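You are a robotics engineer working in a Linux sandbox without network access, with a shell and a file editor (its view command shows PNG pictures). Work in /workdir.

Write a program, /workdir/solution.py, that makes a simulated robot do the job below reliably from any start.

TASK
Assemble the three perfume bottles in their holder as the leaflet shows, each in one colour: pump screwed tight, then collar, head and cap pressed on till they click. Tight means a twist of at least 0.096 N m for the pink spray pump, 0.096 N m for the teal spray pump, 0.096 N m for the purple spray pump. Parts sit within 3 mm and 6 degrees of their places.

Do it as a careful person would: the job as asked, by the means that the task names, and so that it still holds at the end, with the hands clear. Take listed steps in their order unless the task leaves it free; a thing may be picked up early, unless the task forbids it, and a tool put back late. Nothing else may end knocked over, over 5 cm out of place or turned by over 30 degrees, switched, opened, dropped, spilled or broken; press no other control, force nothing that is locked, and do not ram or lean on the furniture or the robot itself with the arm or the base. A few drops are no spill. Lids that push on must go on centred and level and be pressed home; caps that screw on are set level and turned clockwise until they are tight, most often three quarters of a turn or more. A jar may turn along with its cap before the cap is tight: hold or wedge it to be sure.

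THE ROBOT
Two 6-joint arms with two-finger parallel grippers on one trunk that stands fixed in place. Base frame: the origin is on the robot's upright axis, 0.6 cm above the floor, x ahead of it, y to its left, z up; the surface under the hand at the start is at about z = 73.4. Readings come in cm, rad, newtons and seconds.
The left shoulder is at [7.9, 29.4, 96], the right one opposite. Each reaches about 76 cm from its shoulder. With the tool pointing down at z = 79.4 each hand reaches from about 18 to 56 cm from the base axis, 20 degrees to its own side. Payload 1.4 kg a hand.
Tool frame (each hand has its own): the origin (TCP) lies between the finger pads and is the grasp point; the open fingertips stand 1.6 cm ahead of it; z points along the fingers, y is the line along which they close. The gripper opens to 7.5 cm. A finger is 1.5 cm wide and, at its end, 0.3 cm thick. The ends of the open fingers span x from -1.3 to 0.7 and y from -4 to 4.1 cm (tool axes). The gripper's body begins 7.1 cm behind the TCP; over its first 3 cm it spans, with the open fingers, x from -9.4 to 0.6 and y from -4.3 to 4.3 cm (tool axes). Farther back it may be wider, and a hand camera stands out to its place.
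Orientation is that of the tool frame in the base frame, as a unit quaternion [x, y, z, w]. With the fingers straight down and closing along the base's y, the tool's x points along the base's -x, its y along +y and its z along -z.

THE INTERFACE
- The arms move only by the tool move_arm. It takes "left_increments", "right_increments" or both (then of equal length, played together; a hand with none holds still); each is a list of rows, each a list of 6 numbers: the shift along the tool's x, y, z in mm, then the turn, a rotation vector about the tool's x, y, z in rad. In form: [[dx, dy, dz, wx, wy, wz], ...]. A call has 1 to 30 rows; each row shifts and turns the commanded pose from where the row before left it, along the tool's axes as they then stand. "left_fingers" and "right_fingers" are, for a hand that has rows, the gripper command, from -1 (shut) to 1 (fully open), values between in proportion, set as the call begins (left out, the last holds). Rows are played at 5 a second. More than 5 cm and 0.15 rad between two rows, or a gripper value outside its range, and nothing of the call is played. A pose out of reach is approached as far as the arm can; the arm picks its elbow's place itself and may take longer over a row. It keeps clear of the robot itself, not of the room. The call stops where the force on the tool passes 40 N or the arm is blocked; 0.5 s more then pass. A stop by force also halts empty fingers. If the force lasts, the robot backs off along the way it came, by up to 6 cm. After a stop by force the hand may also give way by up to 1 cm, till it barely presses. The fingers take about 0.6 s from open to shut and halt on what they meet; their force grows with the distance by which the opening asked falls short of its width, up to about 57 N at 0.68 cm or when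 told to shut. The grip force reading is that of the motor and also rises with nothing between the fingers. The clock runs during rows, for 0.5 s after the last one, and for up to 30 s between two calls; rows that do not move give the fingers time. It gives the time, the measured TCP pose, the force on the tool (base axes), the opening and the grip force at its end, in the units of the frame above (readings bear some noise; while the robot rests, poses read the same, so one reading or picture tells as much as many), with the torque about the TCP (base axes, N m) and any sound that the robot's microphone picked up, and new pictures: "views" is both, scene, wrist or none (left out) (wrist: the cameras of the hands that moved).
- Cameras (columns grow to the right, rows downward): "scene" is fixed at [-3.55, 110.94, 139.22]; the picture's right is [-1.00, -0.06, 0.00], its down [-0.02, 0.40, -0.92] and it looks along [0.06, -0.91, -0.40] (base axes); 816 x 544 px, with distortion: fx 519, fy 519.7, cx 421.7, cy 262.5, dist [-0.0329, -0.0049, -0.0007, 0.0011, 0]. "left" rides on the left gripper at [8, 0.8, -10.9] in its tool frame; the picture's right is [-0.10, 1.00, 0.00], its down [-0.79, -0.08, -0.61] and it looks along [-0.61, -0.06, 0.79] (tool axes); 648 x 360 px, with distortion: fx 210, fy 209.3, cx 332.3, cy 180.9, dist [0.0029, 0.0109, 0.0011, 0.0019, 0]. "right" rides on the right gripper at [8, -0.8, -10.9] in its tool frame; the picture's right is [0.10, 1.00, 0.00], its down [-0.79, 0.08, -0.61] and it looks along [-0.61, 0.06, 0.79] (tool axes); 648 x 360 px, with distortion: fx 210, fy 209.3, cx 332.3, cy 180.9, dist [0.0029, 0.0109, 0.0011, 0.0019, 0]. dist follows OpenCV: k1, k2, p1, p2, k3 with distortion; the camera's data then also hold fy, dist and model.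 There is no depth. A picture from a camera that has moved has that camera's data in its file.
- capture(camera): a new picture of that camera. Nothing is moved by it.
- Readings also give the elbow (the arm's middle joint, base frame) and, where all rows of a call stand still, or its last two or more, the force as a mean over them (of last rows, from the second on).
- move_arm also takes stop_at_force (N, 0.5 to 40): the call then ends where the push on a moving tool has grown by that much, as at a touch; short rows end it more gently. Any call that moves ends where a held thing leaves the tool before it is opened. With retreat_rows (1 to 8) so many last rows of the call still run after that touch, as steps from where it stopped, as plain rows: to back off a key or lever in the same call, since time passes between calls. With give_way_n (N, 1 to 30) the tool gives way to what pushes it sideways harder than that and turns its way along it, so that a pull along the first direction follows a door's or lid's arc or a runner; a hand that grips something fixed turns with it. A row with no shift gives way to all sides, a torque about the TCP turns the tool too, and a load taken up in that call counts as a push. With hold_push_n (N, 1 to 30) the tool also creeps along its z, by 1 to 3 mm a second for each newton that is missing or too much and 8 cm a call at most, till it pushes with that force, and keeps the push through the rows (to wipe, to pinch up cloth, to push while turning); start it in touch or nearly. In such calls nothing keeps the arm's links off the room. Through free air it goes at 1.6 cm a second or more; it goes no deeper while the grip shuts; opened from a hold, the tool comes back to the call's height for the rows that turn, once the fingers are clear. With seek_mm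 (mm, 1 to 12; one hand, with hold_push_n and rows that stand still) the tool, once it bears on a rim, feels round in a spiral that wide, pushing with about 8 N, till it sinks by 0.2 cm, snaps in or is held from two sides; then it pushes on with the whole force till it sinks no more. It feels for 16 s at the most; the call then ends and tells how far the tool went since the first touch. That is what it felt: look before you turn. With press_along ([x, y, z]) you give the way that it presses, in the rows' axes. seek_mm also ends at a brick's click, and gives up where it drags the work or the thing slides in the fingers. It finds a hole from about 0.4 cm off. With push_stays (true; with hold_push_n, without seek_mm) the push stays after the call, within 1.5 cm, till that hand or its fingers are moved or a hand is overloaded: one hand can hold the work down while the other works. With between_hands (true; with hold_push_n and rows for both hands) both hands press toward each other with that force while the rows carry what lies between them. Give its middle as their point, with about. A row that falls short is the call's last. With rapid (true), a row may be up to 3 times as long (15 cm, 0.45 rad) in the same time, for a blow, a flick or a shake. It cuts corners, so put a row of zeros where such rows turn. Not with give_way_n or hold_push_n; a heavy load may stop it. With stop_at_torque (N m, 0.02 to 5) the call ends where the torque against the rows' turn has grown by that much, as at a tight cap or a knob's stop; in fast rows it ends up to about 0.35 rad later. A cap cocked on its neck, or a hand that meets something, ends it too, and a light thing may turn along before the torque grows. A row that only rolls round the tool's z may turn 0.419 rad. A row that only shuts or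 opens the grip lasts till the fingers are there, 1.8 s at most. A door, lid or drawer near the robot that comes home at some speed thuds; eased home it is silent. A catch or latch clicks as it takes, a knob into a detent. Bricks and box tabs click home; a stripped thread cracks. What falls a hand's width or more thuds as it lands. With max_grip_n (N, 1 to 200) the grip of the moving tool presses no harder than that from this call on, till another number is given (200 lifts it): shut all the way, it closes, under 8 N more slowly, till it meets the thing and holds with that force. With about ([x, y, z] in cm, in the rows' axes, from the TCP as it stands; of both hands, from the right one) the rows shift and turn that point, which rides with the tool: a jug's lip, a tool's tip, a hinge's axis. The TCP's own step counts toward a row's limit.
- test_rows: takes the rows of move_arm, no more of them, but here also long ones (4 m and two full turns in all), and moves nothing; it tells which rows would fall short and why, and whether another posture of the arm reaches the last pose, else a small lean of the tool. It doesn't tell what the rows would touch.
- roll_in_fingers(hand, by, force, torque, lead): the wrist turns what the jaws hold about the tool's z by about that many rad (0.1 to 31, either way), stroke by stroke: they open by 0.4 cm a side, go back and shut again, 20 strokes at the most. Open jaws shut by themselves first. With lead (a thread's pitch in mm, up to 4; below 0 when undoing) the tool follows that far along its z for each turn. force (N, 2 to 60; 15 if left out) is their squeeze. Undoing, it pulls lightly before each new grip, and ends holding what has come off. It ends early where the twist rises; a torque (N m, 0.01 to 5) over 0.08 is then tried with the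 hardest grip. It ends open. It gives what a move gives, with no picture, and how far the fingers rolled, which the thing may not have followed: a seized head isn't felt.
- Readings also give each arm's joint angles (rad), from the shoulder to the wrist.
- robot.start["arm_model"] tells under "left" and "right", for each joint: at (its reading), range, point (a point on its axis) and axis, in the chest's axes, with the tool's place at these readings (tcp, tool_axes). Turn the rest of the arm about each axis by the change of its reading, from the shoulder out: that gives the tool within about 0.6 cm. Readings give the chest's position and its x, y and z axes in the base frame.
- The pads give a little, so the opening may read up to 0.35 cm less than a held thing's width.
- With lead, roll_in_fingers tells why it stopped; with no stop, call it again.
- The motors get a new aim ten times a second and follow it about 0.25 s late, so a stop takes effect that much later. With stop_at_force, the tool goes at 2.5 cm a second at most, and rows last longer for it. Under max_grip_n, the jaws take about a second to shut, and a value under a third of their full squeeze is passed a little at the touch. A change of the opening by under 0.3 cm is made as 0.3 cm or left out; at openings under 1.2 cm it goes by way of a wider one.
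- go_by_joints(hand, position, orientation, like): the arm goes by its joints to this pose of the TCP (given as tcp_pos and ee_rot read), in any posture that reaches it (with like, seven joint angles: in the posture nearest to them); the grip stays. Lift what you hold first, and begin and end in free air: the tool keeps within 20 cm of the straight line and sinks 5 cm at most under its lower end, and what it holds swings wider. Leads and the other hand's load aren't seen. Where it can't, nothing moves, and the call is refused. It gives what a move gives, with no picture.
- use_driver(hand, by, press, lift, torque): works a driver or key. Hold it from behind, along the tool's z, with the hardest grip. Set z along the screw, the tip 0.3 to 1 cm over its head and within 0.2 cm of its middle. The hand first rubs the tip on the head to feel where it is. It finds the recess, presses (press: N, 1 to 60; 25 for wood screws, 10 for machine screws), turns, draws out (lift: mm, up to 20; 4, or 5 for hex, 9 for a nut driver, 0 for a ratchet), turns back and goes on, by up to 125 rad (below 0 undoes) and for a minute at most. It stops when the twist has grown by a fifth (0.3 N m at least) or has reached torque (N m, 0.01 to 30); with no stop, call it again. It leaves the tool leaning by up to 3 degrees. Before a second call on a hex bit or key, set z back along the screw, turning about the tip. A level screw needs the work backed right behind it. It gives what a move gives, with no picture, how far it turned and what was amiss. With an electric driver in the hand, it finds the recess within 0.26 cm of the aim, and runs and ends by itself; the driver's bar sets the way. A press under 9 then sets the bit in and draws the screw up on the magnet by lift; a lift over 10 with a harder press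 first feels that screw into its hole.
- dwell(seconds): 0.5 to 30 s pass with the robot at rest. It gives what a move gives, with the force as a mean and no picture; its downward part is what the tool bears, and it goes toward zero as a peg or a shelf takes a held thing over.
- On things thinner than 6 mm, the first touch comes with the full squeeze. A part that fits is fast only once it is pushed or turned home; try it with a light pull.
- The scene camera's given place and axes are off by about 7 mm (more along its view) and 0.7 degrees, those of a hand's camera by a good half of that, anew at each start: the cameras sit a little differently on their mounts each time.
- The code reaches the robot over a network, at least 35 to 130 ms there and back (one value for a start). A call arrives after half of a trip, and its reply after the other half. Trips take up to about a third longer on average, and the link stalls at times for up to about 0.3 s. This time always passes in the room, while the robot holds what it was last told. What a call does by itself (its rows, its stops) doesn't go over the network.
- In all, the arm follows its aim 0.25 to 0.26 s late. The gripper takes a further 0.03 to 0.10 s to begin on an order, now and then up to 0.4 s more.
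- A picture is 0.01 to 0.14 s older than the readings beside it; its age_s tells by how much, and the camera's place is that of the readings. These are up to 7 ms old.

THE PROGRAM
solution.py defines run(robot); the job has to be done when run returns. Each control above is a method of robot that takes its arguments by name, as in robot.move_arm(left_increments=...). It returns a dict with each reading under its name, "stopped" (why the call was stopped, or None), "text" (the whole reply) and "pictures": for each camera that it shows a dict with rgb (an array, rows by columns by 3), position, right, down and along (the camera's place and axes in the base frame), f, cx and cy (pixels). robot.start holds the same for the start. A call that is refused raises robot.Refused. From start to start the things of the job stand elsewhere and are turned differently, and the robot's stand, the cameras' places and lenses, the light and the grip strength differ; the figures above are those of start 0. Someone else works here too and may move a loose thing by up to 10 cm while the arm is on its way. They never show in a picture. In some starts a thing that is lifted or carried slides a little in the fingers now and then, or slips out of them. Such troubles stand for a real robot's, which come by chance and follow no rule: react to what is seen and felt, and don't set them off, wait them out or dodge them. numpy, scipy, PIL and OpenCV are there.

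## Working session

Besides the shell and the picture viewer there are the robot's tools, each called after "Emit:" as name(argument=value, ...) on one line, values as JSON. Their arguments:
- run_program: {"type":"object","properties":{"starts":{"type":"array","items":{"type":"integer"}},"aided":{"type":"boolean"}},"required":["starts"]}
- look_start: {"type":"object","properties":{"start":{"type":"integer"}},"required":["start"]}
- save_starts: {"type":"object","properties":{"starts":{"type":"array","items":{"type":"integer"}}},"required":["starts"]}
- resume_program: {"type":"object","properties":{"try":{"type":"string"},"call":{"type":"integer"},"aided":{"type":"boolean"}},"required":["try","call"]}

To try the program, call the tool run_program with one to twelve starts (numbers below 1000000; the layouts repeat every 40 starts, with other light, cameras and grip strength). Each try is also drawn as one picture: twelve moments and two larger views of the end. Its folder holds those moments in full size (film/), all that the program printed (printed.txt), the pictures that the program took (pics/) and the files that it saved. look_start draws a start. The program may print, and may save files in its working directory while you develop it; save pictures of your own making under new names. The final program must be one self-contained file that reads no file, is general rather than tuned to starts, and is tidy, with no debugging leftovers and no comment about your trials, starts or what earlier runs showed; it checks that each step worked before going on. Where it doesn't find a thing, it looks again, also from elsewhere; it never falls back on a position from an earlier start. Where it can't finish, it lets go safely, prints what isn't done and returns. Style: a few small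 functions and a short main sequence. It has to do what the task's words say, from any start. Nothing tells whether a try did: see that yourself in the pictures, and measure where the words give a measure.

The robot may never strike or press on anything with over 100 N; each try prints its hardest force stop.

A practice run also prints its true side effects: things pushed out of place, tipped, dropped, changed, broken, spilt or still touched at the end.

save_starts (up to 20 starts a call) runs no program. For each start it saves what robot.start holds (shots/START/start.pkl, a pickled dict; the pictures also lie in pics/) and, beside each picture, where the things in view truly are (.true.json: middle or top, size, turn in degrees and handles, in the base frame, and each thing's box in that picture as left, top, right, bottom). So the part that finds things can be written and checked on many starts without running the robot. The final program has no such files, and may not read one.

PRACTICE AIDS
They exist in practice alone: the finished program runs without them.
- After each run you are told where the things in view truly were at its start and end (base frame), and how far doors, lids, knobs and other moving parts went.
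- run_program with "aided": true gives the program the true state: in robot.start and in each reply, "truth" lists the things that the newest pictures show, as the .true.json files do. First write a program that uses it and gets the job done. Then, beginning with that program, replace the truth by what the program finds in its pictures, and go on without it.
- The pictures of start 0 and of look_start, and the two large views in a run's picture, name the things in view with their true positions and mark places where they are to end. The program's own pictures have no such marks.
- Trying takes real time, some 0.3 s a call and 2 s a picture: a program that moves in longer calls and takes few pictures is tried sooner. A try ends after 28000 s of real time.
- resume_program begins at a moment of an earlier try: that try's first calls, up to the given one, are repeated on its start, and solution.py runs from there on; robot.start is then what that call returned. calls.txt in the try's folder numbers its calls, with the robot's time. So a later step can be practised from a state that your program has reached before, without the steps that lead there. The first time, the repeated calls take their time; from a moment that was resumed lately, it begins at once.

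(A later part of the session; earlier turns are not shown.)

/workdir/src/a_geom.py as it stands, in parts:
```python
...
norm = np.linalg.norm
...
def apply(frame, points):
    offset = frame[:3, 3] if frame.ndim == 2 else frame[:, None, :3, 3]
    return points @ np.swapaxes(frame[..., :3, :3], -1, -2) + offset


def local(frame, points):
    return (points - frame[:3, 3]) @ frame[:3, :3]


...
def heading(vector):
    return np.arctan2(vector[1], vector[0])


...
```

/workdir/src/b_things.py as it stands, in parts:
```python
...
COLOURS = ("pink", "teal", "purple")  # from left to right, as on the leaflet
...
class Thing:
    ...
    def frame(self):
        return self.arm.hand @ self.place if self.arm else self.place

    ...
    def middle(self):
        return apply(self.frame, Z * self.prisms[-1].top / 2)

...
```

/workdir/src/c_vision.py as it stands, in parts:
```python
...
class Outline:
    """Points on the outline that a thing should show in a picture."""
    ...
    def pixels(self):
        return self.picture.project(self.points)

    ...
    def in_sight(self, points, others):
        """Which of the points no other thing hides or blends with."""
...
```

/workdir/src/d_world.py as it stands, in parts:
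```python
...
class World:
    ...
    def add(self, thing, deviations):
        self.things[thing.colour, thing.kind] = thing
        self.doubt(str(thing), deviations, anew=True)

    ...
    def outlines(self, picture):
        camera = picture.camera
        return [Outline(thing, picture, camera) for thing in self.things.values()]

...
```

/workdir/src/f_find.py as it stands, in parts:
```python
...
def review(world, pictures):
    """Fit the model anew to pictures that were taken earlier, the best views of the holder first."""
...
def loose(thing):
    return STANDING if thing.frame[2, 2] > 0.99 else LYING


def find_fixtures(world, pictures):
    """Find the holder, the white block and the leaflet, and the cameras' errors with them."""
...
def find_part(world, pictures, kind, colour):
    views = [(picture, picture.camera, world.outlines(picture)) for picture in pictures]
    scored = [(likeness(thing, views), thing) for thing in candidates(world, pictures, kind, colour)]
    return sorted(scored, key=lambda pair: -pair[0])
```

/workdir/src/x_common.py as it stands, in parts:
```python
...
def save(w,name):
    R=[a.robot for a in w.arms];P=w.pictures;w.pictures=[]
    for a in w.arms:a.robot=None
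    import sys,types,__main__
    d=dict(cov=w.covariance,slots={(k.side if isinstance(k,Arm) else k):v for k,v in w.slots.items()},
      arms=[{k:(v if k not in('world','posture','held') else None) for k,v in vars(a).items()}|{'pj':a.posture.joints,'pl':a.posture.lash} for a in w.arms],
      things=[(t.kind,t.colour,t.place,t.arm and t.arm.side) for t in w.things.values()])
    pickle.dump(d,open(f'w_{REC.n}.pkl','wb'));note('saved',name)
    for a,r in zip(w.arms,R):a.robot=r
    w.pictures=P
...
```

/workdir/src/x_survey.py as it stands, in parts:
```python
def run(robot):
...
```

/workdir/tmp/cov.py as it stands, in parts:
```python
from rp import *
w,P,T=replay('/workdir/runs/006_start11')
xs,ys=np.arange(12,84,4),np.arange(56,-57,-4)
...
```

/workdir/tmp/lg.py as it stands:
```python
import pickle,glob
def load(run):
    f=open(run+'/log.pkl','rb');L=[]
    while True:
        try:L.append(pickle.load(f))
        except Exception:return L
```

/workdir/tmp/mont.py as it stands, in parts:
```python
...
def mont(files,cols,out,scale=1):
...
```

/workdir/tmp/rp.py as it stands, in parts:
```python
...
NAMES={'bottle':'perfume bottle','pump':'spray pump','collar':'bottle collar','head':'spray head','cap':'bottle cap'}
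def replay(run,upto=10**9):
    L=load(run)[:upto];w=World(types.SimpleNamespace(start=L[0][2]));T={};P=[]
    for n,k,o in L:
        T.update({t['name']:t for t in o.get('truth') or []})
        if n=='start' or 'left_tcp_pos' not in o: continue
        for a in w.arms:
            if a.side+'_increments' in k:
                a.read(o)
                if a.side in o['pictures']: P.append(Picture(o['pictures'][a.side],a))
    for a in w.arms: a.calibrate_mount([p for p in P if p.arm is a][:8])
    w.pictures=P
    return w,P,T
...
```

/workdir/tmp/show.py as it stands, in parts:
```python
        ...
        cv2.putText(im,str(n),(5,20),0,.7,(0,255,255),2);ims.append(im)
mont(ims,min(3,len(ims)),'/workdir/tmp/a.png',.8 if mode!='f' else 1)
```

Emit:
run_program(starts=[0,1,2,3,4,5,6,7,8,9,10,11], aided=true)

```text
start 0: the program ran to its end; ended at 75 s after 44 calls; force stops 0; side effects: none; picture: runs/020_start0/film.png
truly, at the start (base frame, cm): pink perfume bottle middle [49.6, 16.4, 76.5], turned -8.0 degrees; teal perfume bottle middle [50.6, 5.8, 76.5], turned 107.0 degrees; purple perfume bottle middle [38.3, 21.7, 76.5], turned 135.0 degrees; pink spray pump middle [35.6, -5.4, 74.5], turned -61.0 degrees; pink bottle collar middle [66.3, -21.3, 74.3], turned 93.0 degrees; pink spray head middle [46.6, -10.1, 74.1], turned -5.0 degrees; pink bottle cap middle [30.5, 15.0, 75.2], turned 149.0 degrees; teal spray pump middle [46.1, 5.5, 75.7], turned 107.0 degrees; teal bottle collar middle [53.4, -2.9, 74.3], turned -106.0 degrees; teal spray head middle [24.2, 3.8, 74.1], turned 8.0 degrees; teal bottle cap middle [50.3, 41.4, 75.2], turned 147.0 degrees; purple spray pump middle [49.0, 32.0, 74.4], turned 166.0 degrees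; purple bottle collar middle [24.7, -21.4, 74.3], turned 54.0 degrees; purple spray head middle [45.2, 25.7, 74.1], turned -81.0 degrees; purple bottle cap middle [23.8, 17.0, 75.2], turned 123.0 degrees; pink gift box lid flap middle [34.0, 48.0, 73.6], turned to 0.0 degrees (shut 90.0, open 0.0)
truly, at the end (base frame, cm): pink perfume bottle middle [49.6, 16.4, 76.5], turned -8.0 degrees; teal perfume bottle middle [50.6, 5.8, 76.5], turned 107.0 degrees; purple perfume bottle middle [38.3, 21.7, 76.5], turned 135.0 degrees; pink spray pump middle [35.6, -5.4, 74.5], turned -61.0 degrees; pink bottle collar middle [66.3, -21.3, 74.3], turned 93.0 degrees; pink spray head middle [46.6, -10.1, 74.1], turned -5.0 degrees; pink bottle cap middle [30.5, 15.0, 75.2], turned 149.0 degrees; teal spray pump middle [46.1, 5.5, 75.7], turned 107.0 degrees; teal bottle collar middle [53.4, -2.9, 74.3], turned -106.0 degrees; teal spray head middle [24.2, 3.8, 74.1], turned 8.0 degrees; teal bottle cap middle [50.3, 41.4, 75.2], turned 147.0 degrees; purple spray pump middle [49.0, 32.0, 74.4], turned 166.0 degrees; purple bottle collar middle [24.7, -21.4, 74.3], turned 54.0 degrees; purple spray head middle [45.2, 25.7, 74.1], turned -81.0 degrees; purple bottle cap middle [23.8, 17.0, 75.2], turned 123.0 degrees; pink gift box lid flap middle [34.0, 48.0, 73.6], turned to 0.0 degrees (shut 90.0, open 0.0)
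truly, parts that move: pink gift box lid flap turns from 90 (shut) to 0 (open) degrees: 0 at the start, 0 to 0 on the way, 0 at the end

start 1: the program ran to its end; ended at 78 s after 44 calls; force stops 0; side effects: none; picture: runs/020_start1/film.png
truly, at the start (base frame, cm): pink perfume bottle middle [53.7, 21.8, 77.8], turned 174.0 degrees; teal perfume bottle middle [29.7, 21.9, 77.8], turned -37.0 degrees; purple perfume bottle middle [38.9, 26.5, 77.8], turned -129.0 degrees; pink spray pump middle [53.0, 4.3, 75.8], turned -116.0 degrees; pink bottle collar middle [26.0, -4.9, 75.6], turned 66.0 degrees; pink spray head middle [39.1, -10.9, 75.4], turned 2.0 degrees; pink bottle cap middle [39.1, 12.5, 76.5], turned -26.0 degrees; teal spray pump middle [28.0, 12.0, 75.8], turned 19.0 degrees; teal bottle collar middle [30.4, -25.1, 75.6], turned 6.0 degrees; teal spray head middle [45.4, 16.8, 75.4], turned 99.0 degrees; teal bottle cap middle [39.9, 19.5, 76.5], turned -143.0 degrees; purple spray pump middle [43.9, 9.1, 76.8], turned 138.0 degrees; purple bottle collar middle [53.1, -6.3, 75.6], turned -4.0 degrees; purple spray head middle [48.0, 24.3, 75.4], turned 134.0 degrees; purple bottle cap middle [36.1, -1.8, 76.5], turned 105.0 degrees; pink gift box lid flap middle [44.6, 46.6, 74.9], turned to 0.0 degrees (shut 90.0, open 0.0)
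truly, at the end (base frame, cm): pink perfume bottle middle [53.7, 21.8, 77.8], turned 174.0 degrees; teal perfume bottle middle [29.7, 21.9, 77.8], turned -37.0 degrees; purple perfume bottle middle [38.9, 26.5, 77.8], turned -129.0 degrees; pink spray pump middle [53.0, 4.3, 75.8], turned -116.0 degrees; pink bottle collar middle [26.0, -4.9, 75.6], turned 66.0 degrees; pink spray head middle [39.1, -10.9, 75.4], turned 2.0 degrees; pink bottle cap middle [39.1, 12.5, 76.5], turned -26.0 degrees; teal spray pump middle [28.0, 12.0, 75.8], turned 19.0 degrees; teal bottle collar middle [30.4, -25.1, 75.6], turned 6.0 degrees; teal spray head middle [45.4, 16.8, 75.4], turned 99.0 degrees; teal bottle cap middle [39.9, 19.5, 76.5], turned -143.0 degrees; purple spray pump middle [43.9, 9.1, 76.8], turned 138.0 degrees; purple bottle collar middle [53.1, -6.3, 75.6], turned -4.0 degrees; purple spray head middle [48.0, 24.3, 75.4], turned 134.0 degrees; purple bottle cap middle [36.1, -1.8, 76.5], turned 105.0 degrees; pink gift box right lid wing middle [35.4, 55.4, 74.9], turned to 0.0 degrees (shut 90.0, open 0.0)
truly, parts that move: pink gift box lid flap turns from 90 (shut) to 0 (open) degrees: 0 at the start, 0 to 0 on the way, 0 at the end; pink gift box right lid wing turns from 90 (shut) to 0 (open) degrees: 0 at the start, 0 to 0 on the way, 0 at the end

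start 2: the program ran to its end; ended at 77 s after 44 calls; force stops 0; side effects: none; picture: runs/020_start2/film.png
truly, at the start (base frame, cm): pink perfume bottle middle [22.6, 12.3, 77.3], turned -91.0 degrees; teal perfume bottle middle [28.0, 37.2, 77.3], turned 146.0 degrees; purple perfume bottle middle [41.5, 36.4, 77.3], turned -109.0 degrees; pink spray pump middle [27.8, -4.5, 75.2], turned 5.0 degrees; pink bottle collar middle [19.5, -4.2, 75.0], turned 81.0 degrees; pink spray head middle [30.9, 29.3, 74.8], turned 42.0 degrees; pink bottle cap middle [39.2, 17.6, 76.0], turned -38.0 degrees; teal spray pump middle [24.1, -13.1, 75.2], turned -94.0 degrees; teal bottle collar middle [28.6, 6.4, 75.0], turned 91.0 degrees; teal spray head middle [22.4, 20.9, 74.8], turned -130.0 degrees; teal bottle cap middle [43.3, 7.0, 76.0], turned -157.0 degrees; purple spray pump middle [22.7, -26.8, 75.2], turned -49.0 degrees; purple bottle collar middle [43.0, -16.1, 75.0], turned 101.0 degrees; purple spray head middle [38.1, 25.5, 74.8], turned -20.0 degrees; purple bottle cap middle [43.0, 1.4, 76.0], turned -9.0 degrees; perfume bottles leaflet middle [62.0, -6.1, 87.4], turned -96.0 degrees
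truly, at the end (base frame, cm): pink perfume bottle middle [22.6, 12.3, 77.3], turned -91.0 degrees; teal perfume bottle middle [28.0, 37.2, 77.3], turned 146.0 degrees; purple perfume bottle middle [41.5, 36.4, 77.3], turned -109.0 degrees; pink spray pump middle [27.8, -4.5, 75.2], turned 5.0 degrees; pink spray head middle [30.9, 29.3, 74.8], turned 42.0 degrees; pink bottle cap middle [39.2, 17.6, 76.0], turned -38.0 degrees; teal spray pump middle [24.1, -13.1, 75.2], turned -94.0 degrees; teal bottle collar middle [28.6, 6.4, 75.0], turned 91.0 degrees; teal spray head middle [22.4, 20.9, 74.8], turned -130.0 degrees; teal bottle cap middle [43.3, 7.0, 76.0], turned -157.0 degrees; purple spray pump middle [22.7, -26.8, 75.2], turned -49.0 degrees; purple bottle collar middle [43.0, -16.1, 75.0], turned 101.0 degrees; purple spray head middle [38.1, 25.5, 74.8], turned -20.0 degrees; purple bottle cap middle [43.0, 1.4, 76.0], turned -9.0 degrees; pink gift box lid flap middle [35.4, 45.4, 74.3], turned to 0.0 degrees (shut 90.0, open 0.0); pink gift box right lid wing middle [26.1, 54.0, 74.3], turned to 0.0 degrees (shut 90.0, open 0.0)
truly, parts that move: pink gift box lid flap turns from 90 (shut) to 0 (open) degrees: 0 at the start, 0 to 0 on the way, 0 at the end; pink gift box right lid wing turns from 90 (shut) to 0 (open) degrees: 0 at the start, 0 to 0 on the way, 0 at the end

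start 3: the program ran to its end; ended at 72 s after 44 calls; force stops 0; side effects: none; picture: runs/020_start3/film.png
truly, at the start (base frame, cm): pink perfume bottle middle [63.9, 15.3, 77.2], turned -60.0 degrees; teal perfume bottle middle [57.6, -20.7, 77.2], turned 34.0 degrees; purple perfume bottle middle [39.9, -1.4, 77.2], turned 48.0 degrees; pink spray pump middle [49.3, -36.7, 75.1], turned -124.0 degrees; pink bottle collar middle [25.4, -26.4, 74.9], turned 28.0 degrees; pink spray head middle [31.4, -9.0, 74.7], turned 100.0 degrees; pink bottle cap middle [66.6, 5.6, 75.9], turned -37.0 degrees; teal spray pump middle [33.9, -32.9, 75.1], turned -125.0 degrees; teal bottle collar middle [38.3, -21.7, 74.9], turned 125.0 degrees; teal spray head middle [45.8, -2.4, 74.7], turned -151.0 degrees; teal bottle cap middle [33.5, 1.1, 75.9], turned 86.0 degrees; purple spray pump middle [59.0, -12.5, 75.1], turned 85.0 degrees; purple bottle collar middle [59.0, -38.3, 74.9], turned -135.0 degrees; purple spray head middle [47.9, 16.6, 74.7], turned 16.0 degrees; purple bottle cap middle [49.7, 8.9, 75.9], turned -168.0 degrees; pink gift box right lid wing middle [50.0, 42.3, 74.2], turned to 0.0 degrees (shut 90.0, open 0.0)
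truly, at the end (base frame, cm): pink perfume bottle middle [63.9, 15.3, 77.2], turned -60.0 degrees; teal perfume bottle middle [57.6, -20.7, 77.2], turned 34.0 degrees; purple perfume bottle middle [39.9, -1.4, 77.2], turned 48.0 degrees; pink spray pump middle [49.3, -36.7, 75.1], turned -124.0 degrees; pink bottle collar middle [25.4, -26.4, 74.9], turned 28.0 degrees; pink spray head middle [31.4, -9.0, 74.7], turned 100.0 degrees; pink bottle cap middle [66.6, 5.6, 75.9], turned -37.0 degrees; teal spray pump middle [33.9, -32.9, 75.1], turned -125.0 degrees; teal bottle collar middle [38.3, -21.7, 74.9], turned 125.0 degrees; teal spray head middle [45.8, -2.4, 74.7], turned -151.0 degrees; teal bottle cap middle [33.5, 1.1, 75.9], turned 86.0 degrees; purple spray pump middle [59.0, -12.5, 75.1], turned 85.0 degrees; purple bottle collar middle [59.0, -38.3, 74.9], turned -135.0 degrees; purple spray head middle [47.9, 16.6, 74.7], turned 16.0 degrees; purple bottle cap middle [49.7, 8.9, 75.9], turned -168.0 degrees; pink gift box right lid wing middle [50.0, 42.3, 74.2], turned to 0.0 degrees (shut 90.0, open 0.0)
truly, parts that move: pink gift box right lid wing turns from 90 (shut) to 0 (open) degrees: 0 at the start, 0 to 0 on the way, 0 at the end; pink gift box lid flap turns from 90 (shut) to 0 (open) degrees: 0 at the start, 0 to 0 on the way, 0 at the end; pink gift box right back ear turns from 90 (shut) to 0 (open) degrees: 0 at the start, 0 to 0 on the way, 0 at the end; pink gift box right side turns from 90 (shut) to 0 (open) degrees: -0 at the start, -0 to -0 on the way, -0 at the end

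start 4: the program ran to its end; ended at 74 s after 44 calls; force stops 0; side effects: none; picture: runs/020_start4/film.png
truly, at the start (base frame, cm): pink perfume bottle middle [28.4, 5.9, 78.0], turned 49.0 degrees; teal perfume bottle middle [48.6, 33.5, 78.0], turned 108.0 degrees; purple perfume bottle middle [39.3, 15.1, 78.0], turned -77.0 degrees; pink spray pump middle [43.0, 2.7, 76.0], turned 89.0 degrees; pink spray head middle [53.5, -22.8, 75.6], turned 19.0 degrees; pink bottle cap middle [44.7, 24.2, 76.7], turned -120.0 degrees; teal spray pump middle [43.5, -8.4, 76.0], turned -141.0 degrees; teal bottle collar middle [68.7, -22.4, 75.8], turned 16.0 degrees; teal spray head middle [46.1, 19.0, 75.6], turned 73.0 degrees; teal bottle cap middle [58.1, -7.3, 76.7], turned -81.0 degrees; purple spray pump middle [60.4, -20.5, 76.0], turned 159.0 degrees; purple spray head middle [67.1, 4.6, 75.6], turned 176.0 degrees; purple bottle cap middle [19.7, 10.3, 76.7], turned 138.0 degrees; pink gift box lid flap middle [21.0, 31.6, 75.1], turned to 0.0 degrees (shut 90.0, open 0.0); pink gift box lid middle [14.9, 37.3, 75.1], turned to -0.0 degrees (shut 90.0, open 0.0); pink gift box left lid wing middle [21.7, 44.2, 75.1], turned to 0.0 degrees (shut 90.0, open 0.0)
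truly, at the end (base frame, cm): pink perfume bottle middle [28.4, 5.9, 78.0], turned 49.0 degrees; teal perfume bottle middle [48.6, 33.5, 78.0], turned 108.0 degrees; purple perfume bottle middle [39.3, 15.1, 78.0], turned -77.0 degrees; pink spray pump middle [43.0, 2.7, 76.0], turned 89.0 degrees; pink bottle collar middle [78.9, -11.0, 75.8], turned -69.0 degrees; pink spray head middle [53.5, -22.8, 75.6], turned 19.0 degrees; pink bottle cap middle [44.7, 24.2, 76.7], turned -120.0 degrees; teal spray pump middle [43.5, -8.4, 76.0], turned -141.0 degrees; teal bottle collar middle [68.7, -22.4, 75.8], turned 16.0 degrees; teal spray head middle [46.1, 19.0, 75.6], turned 73.0 degrees; teal bottle cap middle [58.1, -7.3, 76.7], turned -81.0 degrees; purple spray pump middle [60.4, -20.5, 76.0], turned 159.0 degrees; purple bottle collar middle [66.9, -6.0, 75.8], turned -40.0 degrees; purple spray head middle [67.1, 4.6, 75.6], turned 176.0 degrees; pink gift box left back ear middle [15.7, 51.5, 75.1], turned to 0.0 degrees (shut 90.0, open 0.0); pink gift box back wall middle [8.4, 43.4, 75.1], turned to -0.0 degrees (shut 90.0, open 0.0)
truly, parts that move: pink gift box lid flap turns from 90 (shut) to 0 (open) degrees: 0 at the start, 0 to 0 on the way, 0 at the end; pink gift box lid turns from 90 (shut) to 0 (open) degrees: -0 at the start, -0 to -0 on the way, -0 at the end; pink gift box left lid wing turns from 90 (shut) to 0 (open) degrees: 0 at the start, 0 to 0 on the way, 0 at the end; pink gift box left back ear turns from 90 (shut) to 0 (open) degrees: 0 at the start, 0 to 0 on the way, 0 at the end; pink gift box back wall turns from 90 (shut) to 0 (open) degrees: -0 at the start, -0 to -0 on the way, -0 at the end; pink gift box right back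 ear turns from 90 (shut) to 0 (open) degrees: 0 at the start, 0 to 0 on the way, 0 at the end; pink gift box right lid wing turns from 90 (shut) to 0 (open) degrees: 0 at the start, 0 to 0 on the way, 0 at the end; pink gift box left side turns from 90 (shut) to 0 (open) degrees: -0 at the start, -0 to -0 on the way, -0 at the end

start 5: the program ran to its end; ended at 74 s after 44 calls; force stops 0; side effects: none; picture: runs/020_start5/film.png
truly, at the start (base frame, cm): pink perfume bottle middle [46.5, 1.1, 76.7], turned 133.0 degrees; teal perfume bottle middle [25.8, -3.1, 76.7], turned 55.0 degrees; purple perfume bottle middle [51.5, -24.6, 76.7], turned 89.0 degrees; pink spray pump middle [36.2, -30.0, 74.6], turned 131.0 degrees; pink bottle collar middle [23.7, -27.8, 74.4], turned -166.0 degrees; pink spray head middle [57.1, -5.2, 74.2], turned -97.0 degrees; pink bottle cap middle [57.6, 1.1, 75.4], turned 96.0 degrees; teal spray pump middle [25.5, -11.2, 74.6], turned 159.0 degrees; teal bottle collar middle [29.3, -42.0, 74.4], turned 174.0 degrees; teal spray head middle [35.3, -23.3, 74.2], turned 109.0 degrees; teal bottle cap middle [38.5, 15.2, 75.4], turned 59.0 degrees; purple spray pump middle [43.0, -46.5, 74.6], turned 171.0 degrees; purple bottle collar middle [53.5, -42.5, 74.4], turned 76.0 degrees; purple spray head middle [23.6, -19.3, 74.2], turned -25.0 degrees; purple bottle cap middle [33.4, -3.7, 75.4], turned -43.0 degrees; pink gift box lid flap middle [46.7, 26.9, 73.7], turned to 0.0 degrees (shut 90.0, open 0.0)
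truly, at the end (base frame, cm): pink perfume bottle middle [46.5, 1.1, 76.7], turned 133.0 degrees; teal perfume bottle middle [25.8, -3.1, 76.7], turned 55.0 degrees; purple perfume bottle middle [51.5, -24.6, 76.7], turned 89.0 degrees; pink spray pump middle [36.2, -30.0, 74.6], turned 131.0 degrees; pink bottle collar middle [23.7, -27.8, 74.4], turned -166.0 degrees; pink spray head middle [57.1, -5.2, 74.2], turned -97.0 degrees; pink bottle cap middle [57.6, 1.1, 75.4], turned 96.0 degrees; teal bottle collar middle [29.3, -42.0, 74.4], turned 174.0 degrees; teal spray head middle [35.3, -23.3, 74.2], turned 109.0 degrees; teal bottle cap middle [38.5, 15.2, 75.4], turned 59.0 degrees; purple spray pump middle [43.0, -46.5, 74.6], turned 171.0 degrees; purple bottle collar middle [53.5, -42.5, 74.4], turned 76.0 degrees; purple bottle cap middle [33.4, -3.7, 75.4], turned -43.0 degrees; pink gift box right back ear middle [38.7, 45.9, 73.7], turned to 0.0 degrees (shut 90.0, open 0.0); pink gift box right lid wing middle [38.4, 36.5, 73.7], turned to 0.0 degrees (shut 90.0, open 0.0); pink gift box right side middle [40.2, 55.1, 73.7], turned to -0.0 degrees (shut 90.0, open 0.0)
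truly, parts that move: pink gift box lid flap turns from 90 (shut) to 0 (open) degrees: 0 at the start, 0 to 0 on the way, 0 at the end; pink gift box right back ear turns from 90 (shut) to 0 (open) degrees: 0 at the start, 0 to 0 on the way, 0 at the end; pink gift box right lid wing turns from 90 (shut) to 0 (open) degrees: 0 at the start, 0 to 0 on the way, 0 at the end; pink gift box right side turns from 90 (shut) to 0 (open) degrees: -0 at the start, -0 to -0 on the way, -0 at the end; pink gift box lid turns from 90 (shut) to 0 (open) degrees: -0 at the start, -0 to -0 on the way, -0 at the end; pink gift box back wall turns from 90 (shut) to 0 (open) degrees: -0 at the start, -0 to -0 on the way, -0 at the end

start 6: the program ran to its end; ended at 75 s after 44 calls; force stops 0; side effects: none; picture: runs/020_start6/film.png
truly, at the start (base frame, cm): pink perfume bottle middle [41.2, -0.8, 76.4], turned 74.0 degrees; teal perfume bottle middle [31.4, 5.9, 76.4], turned -13.0 degrees; purple perfume bottle middle [36.8, 25.6, 76.4], turned -60.0 degrees; pink spray pump middle [24.7, -22.4, 74.3], turned 65.0 degrees; pink bottle collar middle [50.7, -13.9, 74.1], turned -64.0 degrees; pink spray head middle [28.4, -14.4, 73.9], turned -35.0 degrees; pink bottle cap middle [59.5, 18.3, 75.1], turned -114.0 degrees; teal spray pump middle [37.4, -34.5, 74.3], turned -136.0 degrees; teal bottle collar middle [53.5, -4.6, 74.1], turned -89.0 degrees; teal spray head middle [34.6, -10.6, 73.9], turned -168.0 degrees; teal bottle cap middle [57.3, 3.9, 75.1], turned -123.0 degrees; purple spray pump middle [36.8, -16.2, 74.3], turned -147.0 degrees; purple bottle collar middle [40.1, -8.5, 74.1], turned -58.0 degrees; purple spray head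 middle [28.2, -3.0, 73.9], turned -32.0 degrees; purple bottle cap middle [35.4, 12.5, 75.1], turned 98.0 degrees; pink gift box lid flap middle [52.3, 40.0, 73.4], turned to 0.0 degrees (shut 90.0, open 0.0)
truly, at the end (base frame, cm): pink perfume bottle middle [41.2, -0.8, 76.4], turned 74.0 degrees; teal perfume bottle middle [31.4, 5.9, 76.4], turned -13.0 degrees; purple perfume bottle middle [36.8, 25.6, 76.4], turned -60.0 degrees; pink spray pump middle [24.7, -22.4, 74.3], turned 65.0 degrees; pink bottle collar middle [50.7, -13.9, 74.1], turned -64.0 degrees; pink spray head middle [28.4, -14.4, 73.9], turned -35.0 degrees; pink bottle cap middle [59.5, 18.3, 75.1], turned -114.0 degrees; teal spray pump middle [37.4, -34.5, 74.3], turned -136.0 degrees; teal bottle collar middle [53.5, -4.6, 74.1], turned -89.0 degrees; teal spray head middle [34.6, -10.6, 73.9], turned -168.0 degrees; teal bottle cap middle [57.3, 3.9, 75.1], turned -123.0 degrees; purple spray pump middle [36.8, -16.2, 74.3], turned -147.0 degrees; purple bottle collar middle [40.1, -8.5, 74.1], turned -58.0 degrees; purple spray head middle [28.2, -3.0, 73.9], turned -32.0 degrees; purple bottle cap middle [35.4, 12.5, 75.1], turned 98.0 degrees; pink gift box right lid wing middle [44.2, 49.8, 73.4], turned to 0.0 degrees (shut 90.0, open 0.0)
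truly, parts that move: pink gift box lid flap turns from 90 (shut) to 0 (open) degrees: 0 at the start, 0 to 0 on the way, 0 at the end; pink gift box right lid wing turns from 90 (shut) to 0 (open) degrees: 0 at the start, 0 to 0 on the way, 0 at the end

start 7: the program ran to its end; ended at 74 s after 44 calls; force stops 0; side effects: none; picture: runs/020_start7/film.png
truly, at the start (base frame, cm): pink perfume bottle middle [63.2, 7.7, 77.5], turned 6.0 degrees; teal perfume bottle middle [37.4, 30.5, 77.5], turned -69.0 degrees; purple perfume bottle middle [33.0, 36.0, 77.5], turned -3.0 degrees; pink spray pump middle [67.4, -12.8, 75.5], turned -8.0 degrees; pink bottle collar middle [32.4, -2.1, 75.2], turned 74.0 degrees; pink spray head middle [29.2, 6.1, 75.0], turned -120.0 degrees; pink bottle cap middle [42.7, -5.0, 76.2], turned 52.0 degrees; teal spray pump middle [31.4, 21.2, 75.5], turned 118.0 degrees; teal bottle collar middle [72.5, -21.2, 75.2], turned -40.0 degrees; teal spray head middle [42.6, 10.2, 75.0], turned 4.0 degrees; teal bottle cap middle [47.5, 27.6, 76.2], turned -170.0 degrees; purple spray pump middle [45.7, 21.6, 75.5], turned 29.0 degrees; purple bottle collar middle [60.0, -1.2, 75.2], turned 174.0 degrees; purple spray head middle [44.2, 35.9, 75.0], turned 132.0 degrees; purple bottle cap middle [36.4, 8.1, 76.2], turned 102.0 degrees; pink gift box lid flap middle [38.8, 50.6, 74.5], turned to 0.0 degrees (shut 90.0, open 0.0)
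truly, at the end (base frame, cm): pink perfume bottle middle [63.2, 7.7, 77.5], turned 6.0 degrees; teal perfume bottle middle [37.4, 30.5, 77.5], turned -69.0 degrees; purple perfume bottle middle [33.0, 36.0, 77.5], turned -3.0 degrees; pink spray pump middle [67.4, -12.8, 75.5], turned -8.0 degrees; pink bottle collar middle [32.4, -2.1, 75.2], turned 74.0 degrees; pink spray head middle [29.2, 6.1, 75.0], turned -120.0 degrees; pink bottle cap middle [42.7, -5.0, 76.2], turned 52.0 degrees; teal spray pump middle [31.4, 21.2, 75.5], turned 118.0 degrees; teal bottle collar middle [72.5, -21.2, 75.2], turned -40.0 degrees; teal spray head middle [42.6, 10.2, 75.0], turned 4.0 degrees; teal bottle cap middle [47.5, 27.6, 76.2], turned -170.0 degrees; purple spray pump middle [45.7, 21.6, 75.5], turned 29.0 degrees; purple bottle collar middle [60.0, -1.2, 75.2], turned 174.0 degrees; purple spray head middle [44.2, 35.9, 75.0], turned 132.0 degrees; purple bottle cap middle [36.4, 8.1, 76.2], turned 102.0 degrees; pink gift box lid flap middle [38.8, 50.6, 74.5], turned to 0.0 degrees (shut 90.0, open 0.0)
truly, parts that move: pink gift box lid flap turns from 90 (shut) to 0 (open) degrees: 0 at the start, 0 to 0 on the way, 0 at the end

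start 8: the program ran to its end; ended at 75 s after 44 calls; force stops 0; side effects: none; picture: runs/020_start8/film.png
truly, at the start (base frame, cm): pink perfume bottle middle [36.6, 10.2, 76.2], turned 34.0 degrees; teal perfume bottle middle [28.1, 1.1, 76.2], turned 136.0 degrees; purple perfume bottle middle [31.3, 36.7, 76.2], turned -135.0 degrees; pink spray pump middle [35.2, 17.8, 74.2], turned 143.0 degrees; pink bottle collar middle [61.4, -11.3, 74.0], turned -95.0 degrees; pink spray head middle [59.9, 12.3, 73.8], turned -127.0 degrees; pink bottle cap middle [37.8, 30.0, 74.9], turned 89.0 degrees; teal spray pump middle [23.5, 24.0, 74.2], turned 144.0 degrees; teal bottle collar middle [49.4, -9.2, 74.0], turned -4.0 degrees; teal spray head middle [32.8, -12.9, 73.8], turned -29.0 degrees; teal bottle cap middle [39.1, 41.6, 74.9], turned 170.0 degrees; purple spray pump middle [27.6, 12.2, 74.2], turned 130.0 degrees; purple bottle collar middle [56.4, 2.6, 74.0], turned -108.0 degrees; purple spray head middle [38.7, 36.6, 73.8], turned -124.0 degrees; purple bottle cap middle [21.2, 42.2, 74.9], turned 43.0 degrees; pink gift box lid flap middle [32.6, 56.5, 73.3], turned to 0.0 degrees (shut 90.0, open 0.0)
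truly, at the end (base frame, cm): pink perfume bottle middle [36.6, 10.2, 76.2], turned 34.0 degrees; teal perfume bottle middle [28.1, 1.1, 76.2], turned 136.0 degrees; purple perfume bottle middle [31.3, 36.7, 76.2], turned -135.0 degrees; pink spray pump middle [35.2, 17.8, 74.2], turned 143.0 degrees; pink bottle collar middle [61.4, -11.3, 74.0], turned -95.0 degrees; pink spray head middle [59.9, 12.3, 73.8], turned -127.0 degrees; pink bottle cap middle [37.8, 30.0, 74.9], turned 89.0 degrees; teal bottle collar middle [49.4, -9.2, 74.0], turned -4.0 degrees; teal spray head middle [32.8, -12.9, 73.8], turned -29.0 degrees; teal bottle cap middle [39.1, 41.6, 74.9], turned 170.0 degrees; purple spray pump middle [27.6, 12.2, 74.2], turned 130.0 degrees; purple bottle collar middle [56.4, 2.6, 74.0], turned -108.0 degrees; purple spray head middle [38.7, 36.6, 73.8], turned -124.0 degrees; purple bottle cap middle [21.2, 42.2, 74.9], turned 43.0 degrees; pink gift box lid flap middle [32.6, 56.5, 73.3], turned to 0.0 degrees (shut 90.0, open 0.0); pink gift box right lid wing middle [21.4, 62.4, 73.3], turned to 0.0 degrees (shut 90.0, open 0.0)
truly, parts that move: pink gift box lid flap turns from 90 (shut) to 0 (open) degrees: 0 at the start, 0 to 0 on the way, 0 at the end; pink gift box right lid wing turns from 90 (shut) to 0 (open) degrees: 0 at the start, 0 to 0 on the way, 0 at the end; pink gift box lid turns from 90 (shut) to 0 (open) degrees: -0 at the start, -0 to -0 on the way, -0 at the end

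start 9: the program ran to its end; ended at 76 s after 44 calls; force stops 0; side effects: none; picture: runs/020_start9/film.png
truly, at the start (base frame, cm): pink perfume bottle middle [30.4, 11.4, 77.8], turned -120.0 degrees; teal perfume bottle middle [48.7, -2.6, 77.8], turned -149.0 degrees; purple perfume bottle middle [34.9, -16.1, 77.8], turned 16.0 degrees; pink spray pump middle [31.6, -2.6, 75.8], turned 56.0 degrees; pink bottle collar middle [27.1, -14.6, 75.5], turned -136.0 degrees; pink spray head middle [34.4, 5.3, 75.3], turned 24.0 degrees; pink bottle cap middle [49.8, 3.8, 76.5], turned 81.0 degrees; teal spray pump middle [23.9, -4.8, 75.8], turned -158.0 degrees; teal bottle collar middle [25.8, -25.7, 75.5], turned 42.0 degrees; teal spray head middle [45.7, 10.7, 75.3], turned 110.0 degrees; teal bottle cap middle [37.3, 35.3, 76.5], turned -62.0 degrees; purple spray pump middle [47.7, -15.5, 75.8], turned 17.0 degrees; purple bottle collar middle [33.9, -26.0, 75.5], turned 168.0 degrees; purple spray head middle [35.9, 14.8, 75.3], turned 162.0 degrees; purple bottle cap middle [23.5, 13.4, 76.5], turned 178.0 degrees; pink gift box lid flap middle [30.5, 42.5, 74.8], turned to 0.0 degrees (shut 90.0, open 0.0)
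truly, at the end (base frame, cm): pink perfume bottle middle [30.4, 11.4, 77.8], turned -120.0 degrees; teal perfume bottle middle [48.7, -2.6, 77.8], turned -149.0 degrees; purple perfume bottle middle [34.9, -16.1, 77.8], turned 16.0 degrees; pink spray pump middle [31.6, -2.6, 75.8], turned 56.0 degrees; pink bottle collar middle [27.1, -14.6, 75.5], turned -136.0 degrees; pink spray head middle [34.4, 5.3, 75.3], turned 24.0 degrees; pink bottle cap middle [49.8, 3.8, 76.5], turned 81.0 degrees; teal spray pump middle [23.9, -4.8, 75.8], turned -158.0 degrees; teal bottle collar middle [25.8, -25.7, 75.5], turned 42.0 degrees; teal spray head middle [45.7, 10.7, 75.3], turned 110.0 degrees; teal bottle cap middle [37.3, 35.3, 76.5], turned -62.0 degrees; purple spray pump middle [47.7, -15.5, 75.8], turned 17.0 degrees; purple bottle collar middle [33.9, -26.0, 75.5], turned 168.0 degrees; purple spray head middle [35.9, 14.8, 75.3], turned 162.0 degrees; purple bottle cap middle [23.5, 13.4, 76.5], turned 178.0 degrees; pink gift box lid flap middle [30.5, 42.5, 74.8], turned to 0.0 degrees (shut 90.0, open 0.0)
truly, parts that move: pink gift box lid flap turns from 90 (shut) to 0 (open) degrees: 0 at the start, 0 to 0 on the way, 0 at the end; pink gift box lid turns from 90 (shut) to 0 (open) degrees: -0 at the start, -0 to -0 on the way, -0 at the end

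start 10: the program ran to its end; ended at 75 s after 44 calls; force stops 0; side effects: none; picture: runs/020_start10/film.png
truly, at the start (base frame, cm): pink perfume bottle middle [27.3, -11.4, 77.3], turned 107.0 degrees; teal perfume bottle middle [51.2, 12.6, 77.3], turned -176.0 degrees; purple perfume bottle middle [37.3, -0.8, 77.3], turned 40.0 degrees; pink spray pump middle [56.3, -3.2, 75.3], turned -95.0 degrees; pink bottle collar middle [53.1, -12.8, 75.1], turned 175.0 degrees; pink spray head middle [32.0, 15.4, 74.9], turned -113.0 degrees; pink bottle cap middle [36.4, -11.6, 76.0], turned -50.0 degrees; teal spray pump middle [36.1, -20.4, 75.3], turned -71.0 degrees; teal bottle collar middle [56.5, -18.3, 75.1], turned -89.0 degrees; teal spray head middle [48.9, 5.0, 74.9], turned 48.0 degrees; teal bottle cap middle [31.3, 24.6, 76.0], turned -145.0 degrees; purple spray pump middle [28.5, -31.4, 75.3], turned -37.0 degrees; purple bottle collar middle [36.4, -34.2, 75.1], turned -109.0 degrees; purple spray head middle [38.5, 13.0, 74.9], turned 27.0 degrees; purple bottle cap middle [29.0, 10.8, 76.0], turned -88.0 degrees; pink gift box right lid wing middle [27.6, 44.3, 74.4], turned to 0.0 degrees (shut 90.0, open 0.0)
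truly, at the end (base frame, cm): pink perfume bottle middle [27.3, -11.4, 77.3], turned 107.0 degrees; teal perfume bottle middle [51.2, 12.6, 77.3], turned -176.0 degrees; purple perfume bottle middle [37.3, -0.8, 77.3], turned 40.0 degrees; pink spray pump middle [56.3, -3.2, 75.3], turned -95.0 degrees; pink bottle collar middle [53.1, -12.8, 75.1], turned 175.0 degrees; pink spray head middle [32.0, 15.4, 74.9], turned -113.0 degrees; pink bottle cap middle [36.4, -11.6, 76.0], turned -50.0 degrees; teal spray pump middle [36.1, -20.4, 75.3], turned -71.0 degrees; teal bottle collar middle [56.5, -18.3, 75.1], turned -89.0 degrees; teal spray head middle [48.9, 5.0, 74.9], turned 48.0 degrees; teal bottle cap middle [31.3, 24.6, 76.0], turned -145.0 degrees; purple spray pump middle [28.5, -31.4, 75.3], turned -37.0 degrees; purple bottle collar middle [36.4, -34.2, 75.1], turned -109.0 degrees; purple spray head middle [38.5, 13.0, 74.9], turned 27.0 degrees; purple bottle cap middle [29.0, 10.8, 76.0], turned -88.0 degrees; pink gift box right lid wing middle [27.6, 44.3, 74.4], turned to 0.0 degrees (shut 90.0, open 0.0)
truly, parts that move: pink gift box right lid wing turns from 90 (shut) to 0 (open) degrees: 0 at the start, 0 to 0 on the way, 0 at the end; pink gift box lid flap turns from 90 (shut) to 0 (open) degrees: 0 at the start, 0 to 0 on the way, 0 at the end

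start 11: the program ran to its end; ended at 74 s after 44 calls; force stops 0; side effects: none; picture: runs/020_start11/film.png
truly, at the start (base frame, cm): pink perfume bottle middle [28.6, 21.1, 76.2], turned 72.0 degrees; teal perfume bottle middle [30.6, 37.0, 76.2], turned 141.0 degrees; purple perfume bottle middle [47.0, 21.0, 76.2], turned -87.0 degrees; pink spray pump middle [31.7, 4.3, 74.2], turned -164.0 degrees; pink bottle collar middle [29.6, -11.0, 74.0], turned -124.0 degrees; pink bottle cap middle [40.6, 42.7, 74.9], turned -35.0 degrees; teal spray pump middle [25.1, 12.3, 74.2], turned -125.0 degrees; teal bottle collar middle [47.7, 11.2, 74.0], turned -4.0 degrees; teal spray head middle [42.2, 18.6, 73.8], turned -88.0 degrees; teal bottle cap middle [24.8, 32.1, 74.9], turned 57.0 degrees; purple spray pump middle [17.6, 10.3, 74.2], turned -71.0 degrees; purple bottle collar middle [23.0, -10.3, 74.0], turned -153.0 degrees; purple spray head middle [33.5, 11.2, 73.8], turned 54.0 degrees; purple bottle cap middle [16.6, 46.6, 74.9], turned -28.0 degrees; pink gift box lid flap middle [25.9, 56.8, 73.3], turned to 0.0 degrees (shut 90.0, open 0.0); perfume bottles leaflet middle [60.6, 24.0, 86.4], turned -79.0 degrees
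truly, at the end (base frame, cm): pink perfume bottle middle [28.6, 21.1, 76.2], turned 72.0 degrees; teal perfume bottle middle [30.6, 37.0, 76.2], turned 141.0 degrees; purple perfume bottle middle [47.0, 21.0, 76.2], turned -87.0 degrees; pink spray pump middle [31.7, 4.3, 74.2], turned -164.0 degrees; pink spray head middle [43.5, -10.1, 73.8], turned -117.0 degrees; pink bottle cap middle [40.6, 42.7, 74.9], turned -35.0 degrees; teal spray pump middle [25.1, 12.3, 74.2], turned -125.0 degrees; teal bottle collar middle [47.7, 11.2, 74.0], turned -4.0 degrees; teal spray head middle [42.2, 18.6, 73.8], turned -88.0 degrees; teal bottle cap middle [24.8, 32.1, 74.9], turned 57.0 degrees; purple spray head middle [33.5, 11.2, 73.8], turned 54.0 degrees; purple bottle cap middle [16.6, 46.6, 74.9], turned -28.0 degrees; pink gift box lid flap middle [25.9, 56.8, 73.3], turned to 0.0 degrees (shut 90.0, open 0.0); pink blusher middle [44.4, -52.1, 73.5], turned -79.0 degrees; pink gift box lid middle [24.2, 65.0, 73.3], turned to -0.0 degrees (shut 90.0, open 0.0); pink gift box right lid wing middle [14.7, 62.8, 73.3], turned to 0.0 degrees (shut 90.0, open 0.0)
truly, parts that move: pink gift box lid flap turns from 90 (shut) to 0 (open) degrees: 0 at the start, 0 to 0 on the way, 0 at the end; pink gift box lid turns from 90 (shut) to 0 (open) degrees: -0 at the start, -0 to -0 on the way, -0 at the end; pink gift box right lid wing turns from 90 (shut) to 0 (open) degrees: 0 at the start, 0 to 0 on the way, 0 at the end; pink gift box left lid wing turns from 90 (shut) to 0 (open) degrees: 0 at the start, 0 to 0 on the way, 0 at the end
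```

```bash
cd /workdir && export OMP_NUM_THREADS=1 && sed -i 's/if p.arm is a\]\[:8\])/if p.arm is a][:10])/' tmp/rp.py && cat > tmp/t2.py <<'EOF'
from rp import *
import multiprocessing
def one(run):
    s=int(run.split('start')[1])
    w,P,T=replay(run,60);t=time.time()
    find_fixtures(w,P);l=f'{s:2}'
    for k in ('bottle','cap','collar','pump','head'):
        l+=f' | {k[:3]}'
        for c in COLOURS:
            R=find_part(w,P,k,c);tr=T.get(c+' '+NAMES[k])
            if not R: l+=' none';continue
            b=R[0][1];sec=[x for x,th in R if norm(th.middle-b.middle)>2]
            l+=f' {R[0][0]*100:.0f}/{(sec[0] if sec else 0)*100:.0f}'
            if R[0][0]>.4:w.add(b,loose(b))
    review(w,P);review(w,P)
    A=[];B=[];N=[]
    for (c,k),b in w.things.items():
        tr=T.get(c+' '+NAMES.get(k,''))
        if tr: A.append(apply(b.frame,-.92*Z) if k=='pump' else b.middle);B.append(tr['centre']);N.append(str(b))
    A=np.array(A);B=np.array(B);A-=np.median(A-B,0);m=B.mean(0);A-=m;B-=m;ok=norm(A-B,axis=1)<2;R=Rotation.align_vectors(B[ok],A[ok])[0];e=np.abs(R.apply(A)-B).max(1)
    h=w.things['pale','holder'].frame
    return l+f"\n    holder {h[:2,3]} {heading(h[:,0]):.2f} block {local(h,w.things['white','block'].frame[:3,3])[:2]} leaf {local(h,w.things['middle','leaflet'].frame[:3,3])[:2]} pumps {[(round(float(np.degrees(np.arccos(w.things[c,'pump'].frame[2,2])))),round(float(w.things[c,'pump'].middle[2]),2)) for c in COLOURS if (c,'pump') in w.things]} bad {[(n,round(float(x),2)) for n,x in zip(N,e) if x>.25]} {time.time()-t:.0f}s"
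if __name__=='__main__':
    for r in multiprocessing.Pool(2).imap(one,sorted(sum([glob.glob('/workdir/runs/'+a) for a in sys.argv[1:]],[]),key=lambda r:int(r.split('start')[1]))):print(r)
EOF
python3 tmp/t2.py '020_*'
```

```text
 0 | bot 69/21 49/22 50/21 | cap 90/11 88/26 68/52 | col 75/20 84/35 69/28 | pum 62/35 65/31 74/56 | hea 90/44 84/45 83/28
    holder [42.47  4.65] 0.12 block [ -3.96 -18.86] leaf [24.62 -2.32] pumps [(91, 1.07), (132, 1.23), (89, 1.03)] bad [] 8s
 1 | bot 70/22 51/14 57/23 | cap 83/30 78/45 70/31 | col 83/21 91/18 81/35 | pum 60/35 74/53 72/50 | hea 87/34 85/19 75/12
    holder [43.97  2.11] -0.07 block [ -4.07 -18.92] leaf [27.55 -0.69] pumps [(90, 1.1), (90, 1.05), (103, 1.86)] bad [] 8s
 2 | bot 64/18 54/24 69/27 | cap 88/46 76/46 79/40 | col 78/19 91/22 82/23 | pum 74/29 78/32 77/39 | hea 80/23 84/17 80/0
    holder [35.8   0.73] -0.05 block [ -4.03 -18.8 ] leaf [24.05 -5.37] pumps [(90, 1.13), (91, 1.04), (90, 1.05)] bad [] 8s
 3 | bot 76/23 68/22 72/28 | cap 88/36 77/37 86/30 | col 69/22 91/24 87/34 | pum 64/33 72/39 75/45 | hea 78/35 79/33 86/39
    holder [ 49.93 -11.81] -0.24 block [ -4.07 -19.13] leaf [27.07  6.26] pumps [(102, 0.8), (90, 1.03), (91, 1.12)] bad [] 8s
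 4 | bot 56/20 59/21 49/23 | cap 84/10 73/10 70/20 | col 24/19 57/24 77/30 | pum 61/36 71/29 75/45 | hea 79/26 77/0 83/31
    holder [55.57  3.41] 0.81 block [ -3.92 -18.8 ] leaf [25.06 -8.08] pumps [(95, 1.02), (91, 1.03), (92, 1.04)] bad [('pink bottle', 0.58)] 8s
 5 | bot 72/26 50/23 70/25 | cap 91/17 80/39 78/39 | col 67/25 89/21 81/35 | pum 67/45 69/36 84/35 | hea 80/25 86/22 73/31
    holder [ 42.72 -18.05] -0.17 block [ -4.08 -18.88] leaf [ 28.06 -13.53] pumps [(90, 1.1), (90, 1.02), (90, 1.14)] bad [] 8s
 6 | bot 70/26 58/25 55/22 | cap 87/17 77/17 76/41 | col 83/21 78/28 79/34 | pum 65/63 73/37 74/49 | hea 86/57 80/13 82/38
    holder [47.43 -4.25] -0.18 block [ -4.05 -18.89] leaf [28.01  1.39] pumps [(91, 1.09), (91, 1.11), (89, 1.13)] bad [] 9s
 7 | bot 53/26 38/24 51/27 | cap 88/38 86/30 78/18 | col 81/29 67/18 83/30 | pum 59/56 76/33 71/41 | hea 77/46 84/16 82/29
    holder [48.87  7.31] 0.16 block [ -4.06 -19.1 ] leaf [28.   -0.65] pumps [(111, 1.7), (91, 1.08), (91, 1.07)] bad [('pink pump', 35.13)] 8s
 8 | bot 67/23 57/22 67/25 | cap 88/14 82/32 71/28 | col 79/22 91/22 81/24 | pum 66/37 70/69 79/43 | hea 86/21 87/46 76/14
    holder [45.03 13.38] 0.21 block [ -4.06 -19.02] leaf [26.1  -7.05] pumps [(90, 1.08), (125, 1.7), (91, 1.0)] bad [('teal pump', 33.14)] 8s
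 9 | bot 50/23 51/20 54/19 | cap 88/25 84/39 70/39 | col 85/20 89/23 65/34 | pum 56/34 63/32 67/37 | hea 88/52 78/20 81/73
    holder [42.79  0.07] 0.20 block [ -4.   -18.95] leaf [22.54  2.  ] pumps [(91, 1.06), (91, 1.05), (90, 1.1)] bad [] 9s
10 | bot 73/24 76/22 64/27 | cap 89/22 85/21 75/44 | col 85/23 72/24 81/26 | pum 58/34 73/42 77/42 | hea 86/32 87/33 80/22
    holder [44.02 -7.2 ] 0.08 block [ -3.94 -19.14] leaf [27.05 -2.38] pumps [(97, 1.05), (90, 1.06), (91, 1.09)] bad [] 8s
11 | bot 67/27 51/15 74/22 | cap 90/52 78/24 66/28 | col 81/20 76/18 74/27 | pum 67/37 71/34 74/44 | hea 89/55 75/26 73/0
    holder [38.23 13.86] 0.20 block [ -4.01 -18.95] leaf [22.61  5.11] pumps [(90, 1.07), (91, 1.04), (91, 1.07)] bad [('purple cap', 0.6)] 7s
```

```bash
cd /workdir && export OMP_NUM_THREADS=1 && cat > tmp/t4.py <<'EOF'
from rp import *
ims=[]
def crops(w,P,th,n=3):
    O=[]
    for p in P:
        o=Outline(th,p,p.camera)
        if len(o.points) and o.in_sight(o.points,w.outlines(p)).mean()>.4:O.append(o)
    O.sort(key=lambda o:o.range);R=[]
    for o in O[:n]:
        c=o.pixels.mean(0);sc=4;M=np.array([[sc,0,120-sc*c[0]],[0,sc,120-sc*c[1]]])
        im=cv2.warpAffine(o.picture.rgb[...,::-1],M,(240,240),flags=cv2.INTER_CUBIC)
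        m=cv2.warpAffine(o.picture.masks[th.colour],M,(240,240));cv2.drawContours(im,cv2.findContours((m>128).astype(np.uint8),cv2.RETR_LIST,1)[0],-1,(0,255,255),1)
        for q in o.pixels:cv2.circle(im,tuple(np.round((q-c)*sc+120).astype(int).tolist()),0,(0,255,0),-1)
        cv2.putText(im,f'{o.range:.0f}',(2,15),0,.5,(255,255,255));R.append(im)
    return R+[np.zeros((240,240,3),np.uint8)]*(n-len(R))
if __name__=='__main__':
  for s,C,K,i in [(7,'pink','pump',0),(8,'teal','pump',0),(6,'pink','pump',1),(9,'purple','head',1),(7,'teal','bottle',0),(4,'pink','collar',0),(9,'pink','bottle',0),(4,'purple','bottle',0)]:
    w,P,T=replay(f'/workdir/runs/020_start{s}');find_fixtures(w,P)
    for k,c in itertools.product(('bottle','cap','collar','pump','head'),COLOURS):
        R=find_part(w,P,k,c)
        if (k,c)==(K,C):
            th=R[0][1] if i==0 else [t for x,t in R if norm(t.middle-R[0][1].middle)>2][0];print(s,c,k,th.middle,local(w.things['pale','holder'].frame,th.middle));ims+=crops(w,P,th);break
        if R and R[0][0]>.4:w.add(R[0][1],loose(R[0][1]))
  mont(ims,6,'/workdir/tmp/a.png')
EOF
python3 tmp/t4.py
```

```text
7 pink pump [32.1  -2.31  1.7 ] [-18.15  -6.78   1.69]
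8 teal pump [ 49.46 -10.16   1.7 ] [ -0.54 -23.88   1.69]
6 pink pump [ 50.54 -14.24   1.7 ] [ 4.87 -9.33  1.7 ]
9 purple head [ 35.1  -26.95   0.65] [-12.91 -24.99   0.64]
7 teal bottle [37.5  30.24  3.1 ] [-7.49 24.45  3.11]
4 pink collar [43.18  4.27  0.82] [-7.86  9.51  0.82]
9 pink bottle [31.43 12.28  3.1 ] [-8.66 14.17  3.1 ]
4 purple bottle [39.6  15.84  3.1 ] [-1.89 20.05  3.1 ]
```

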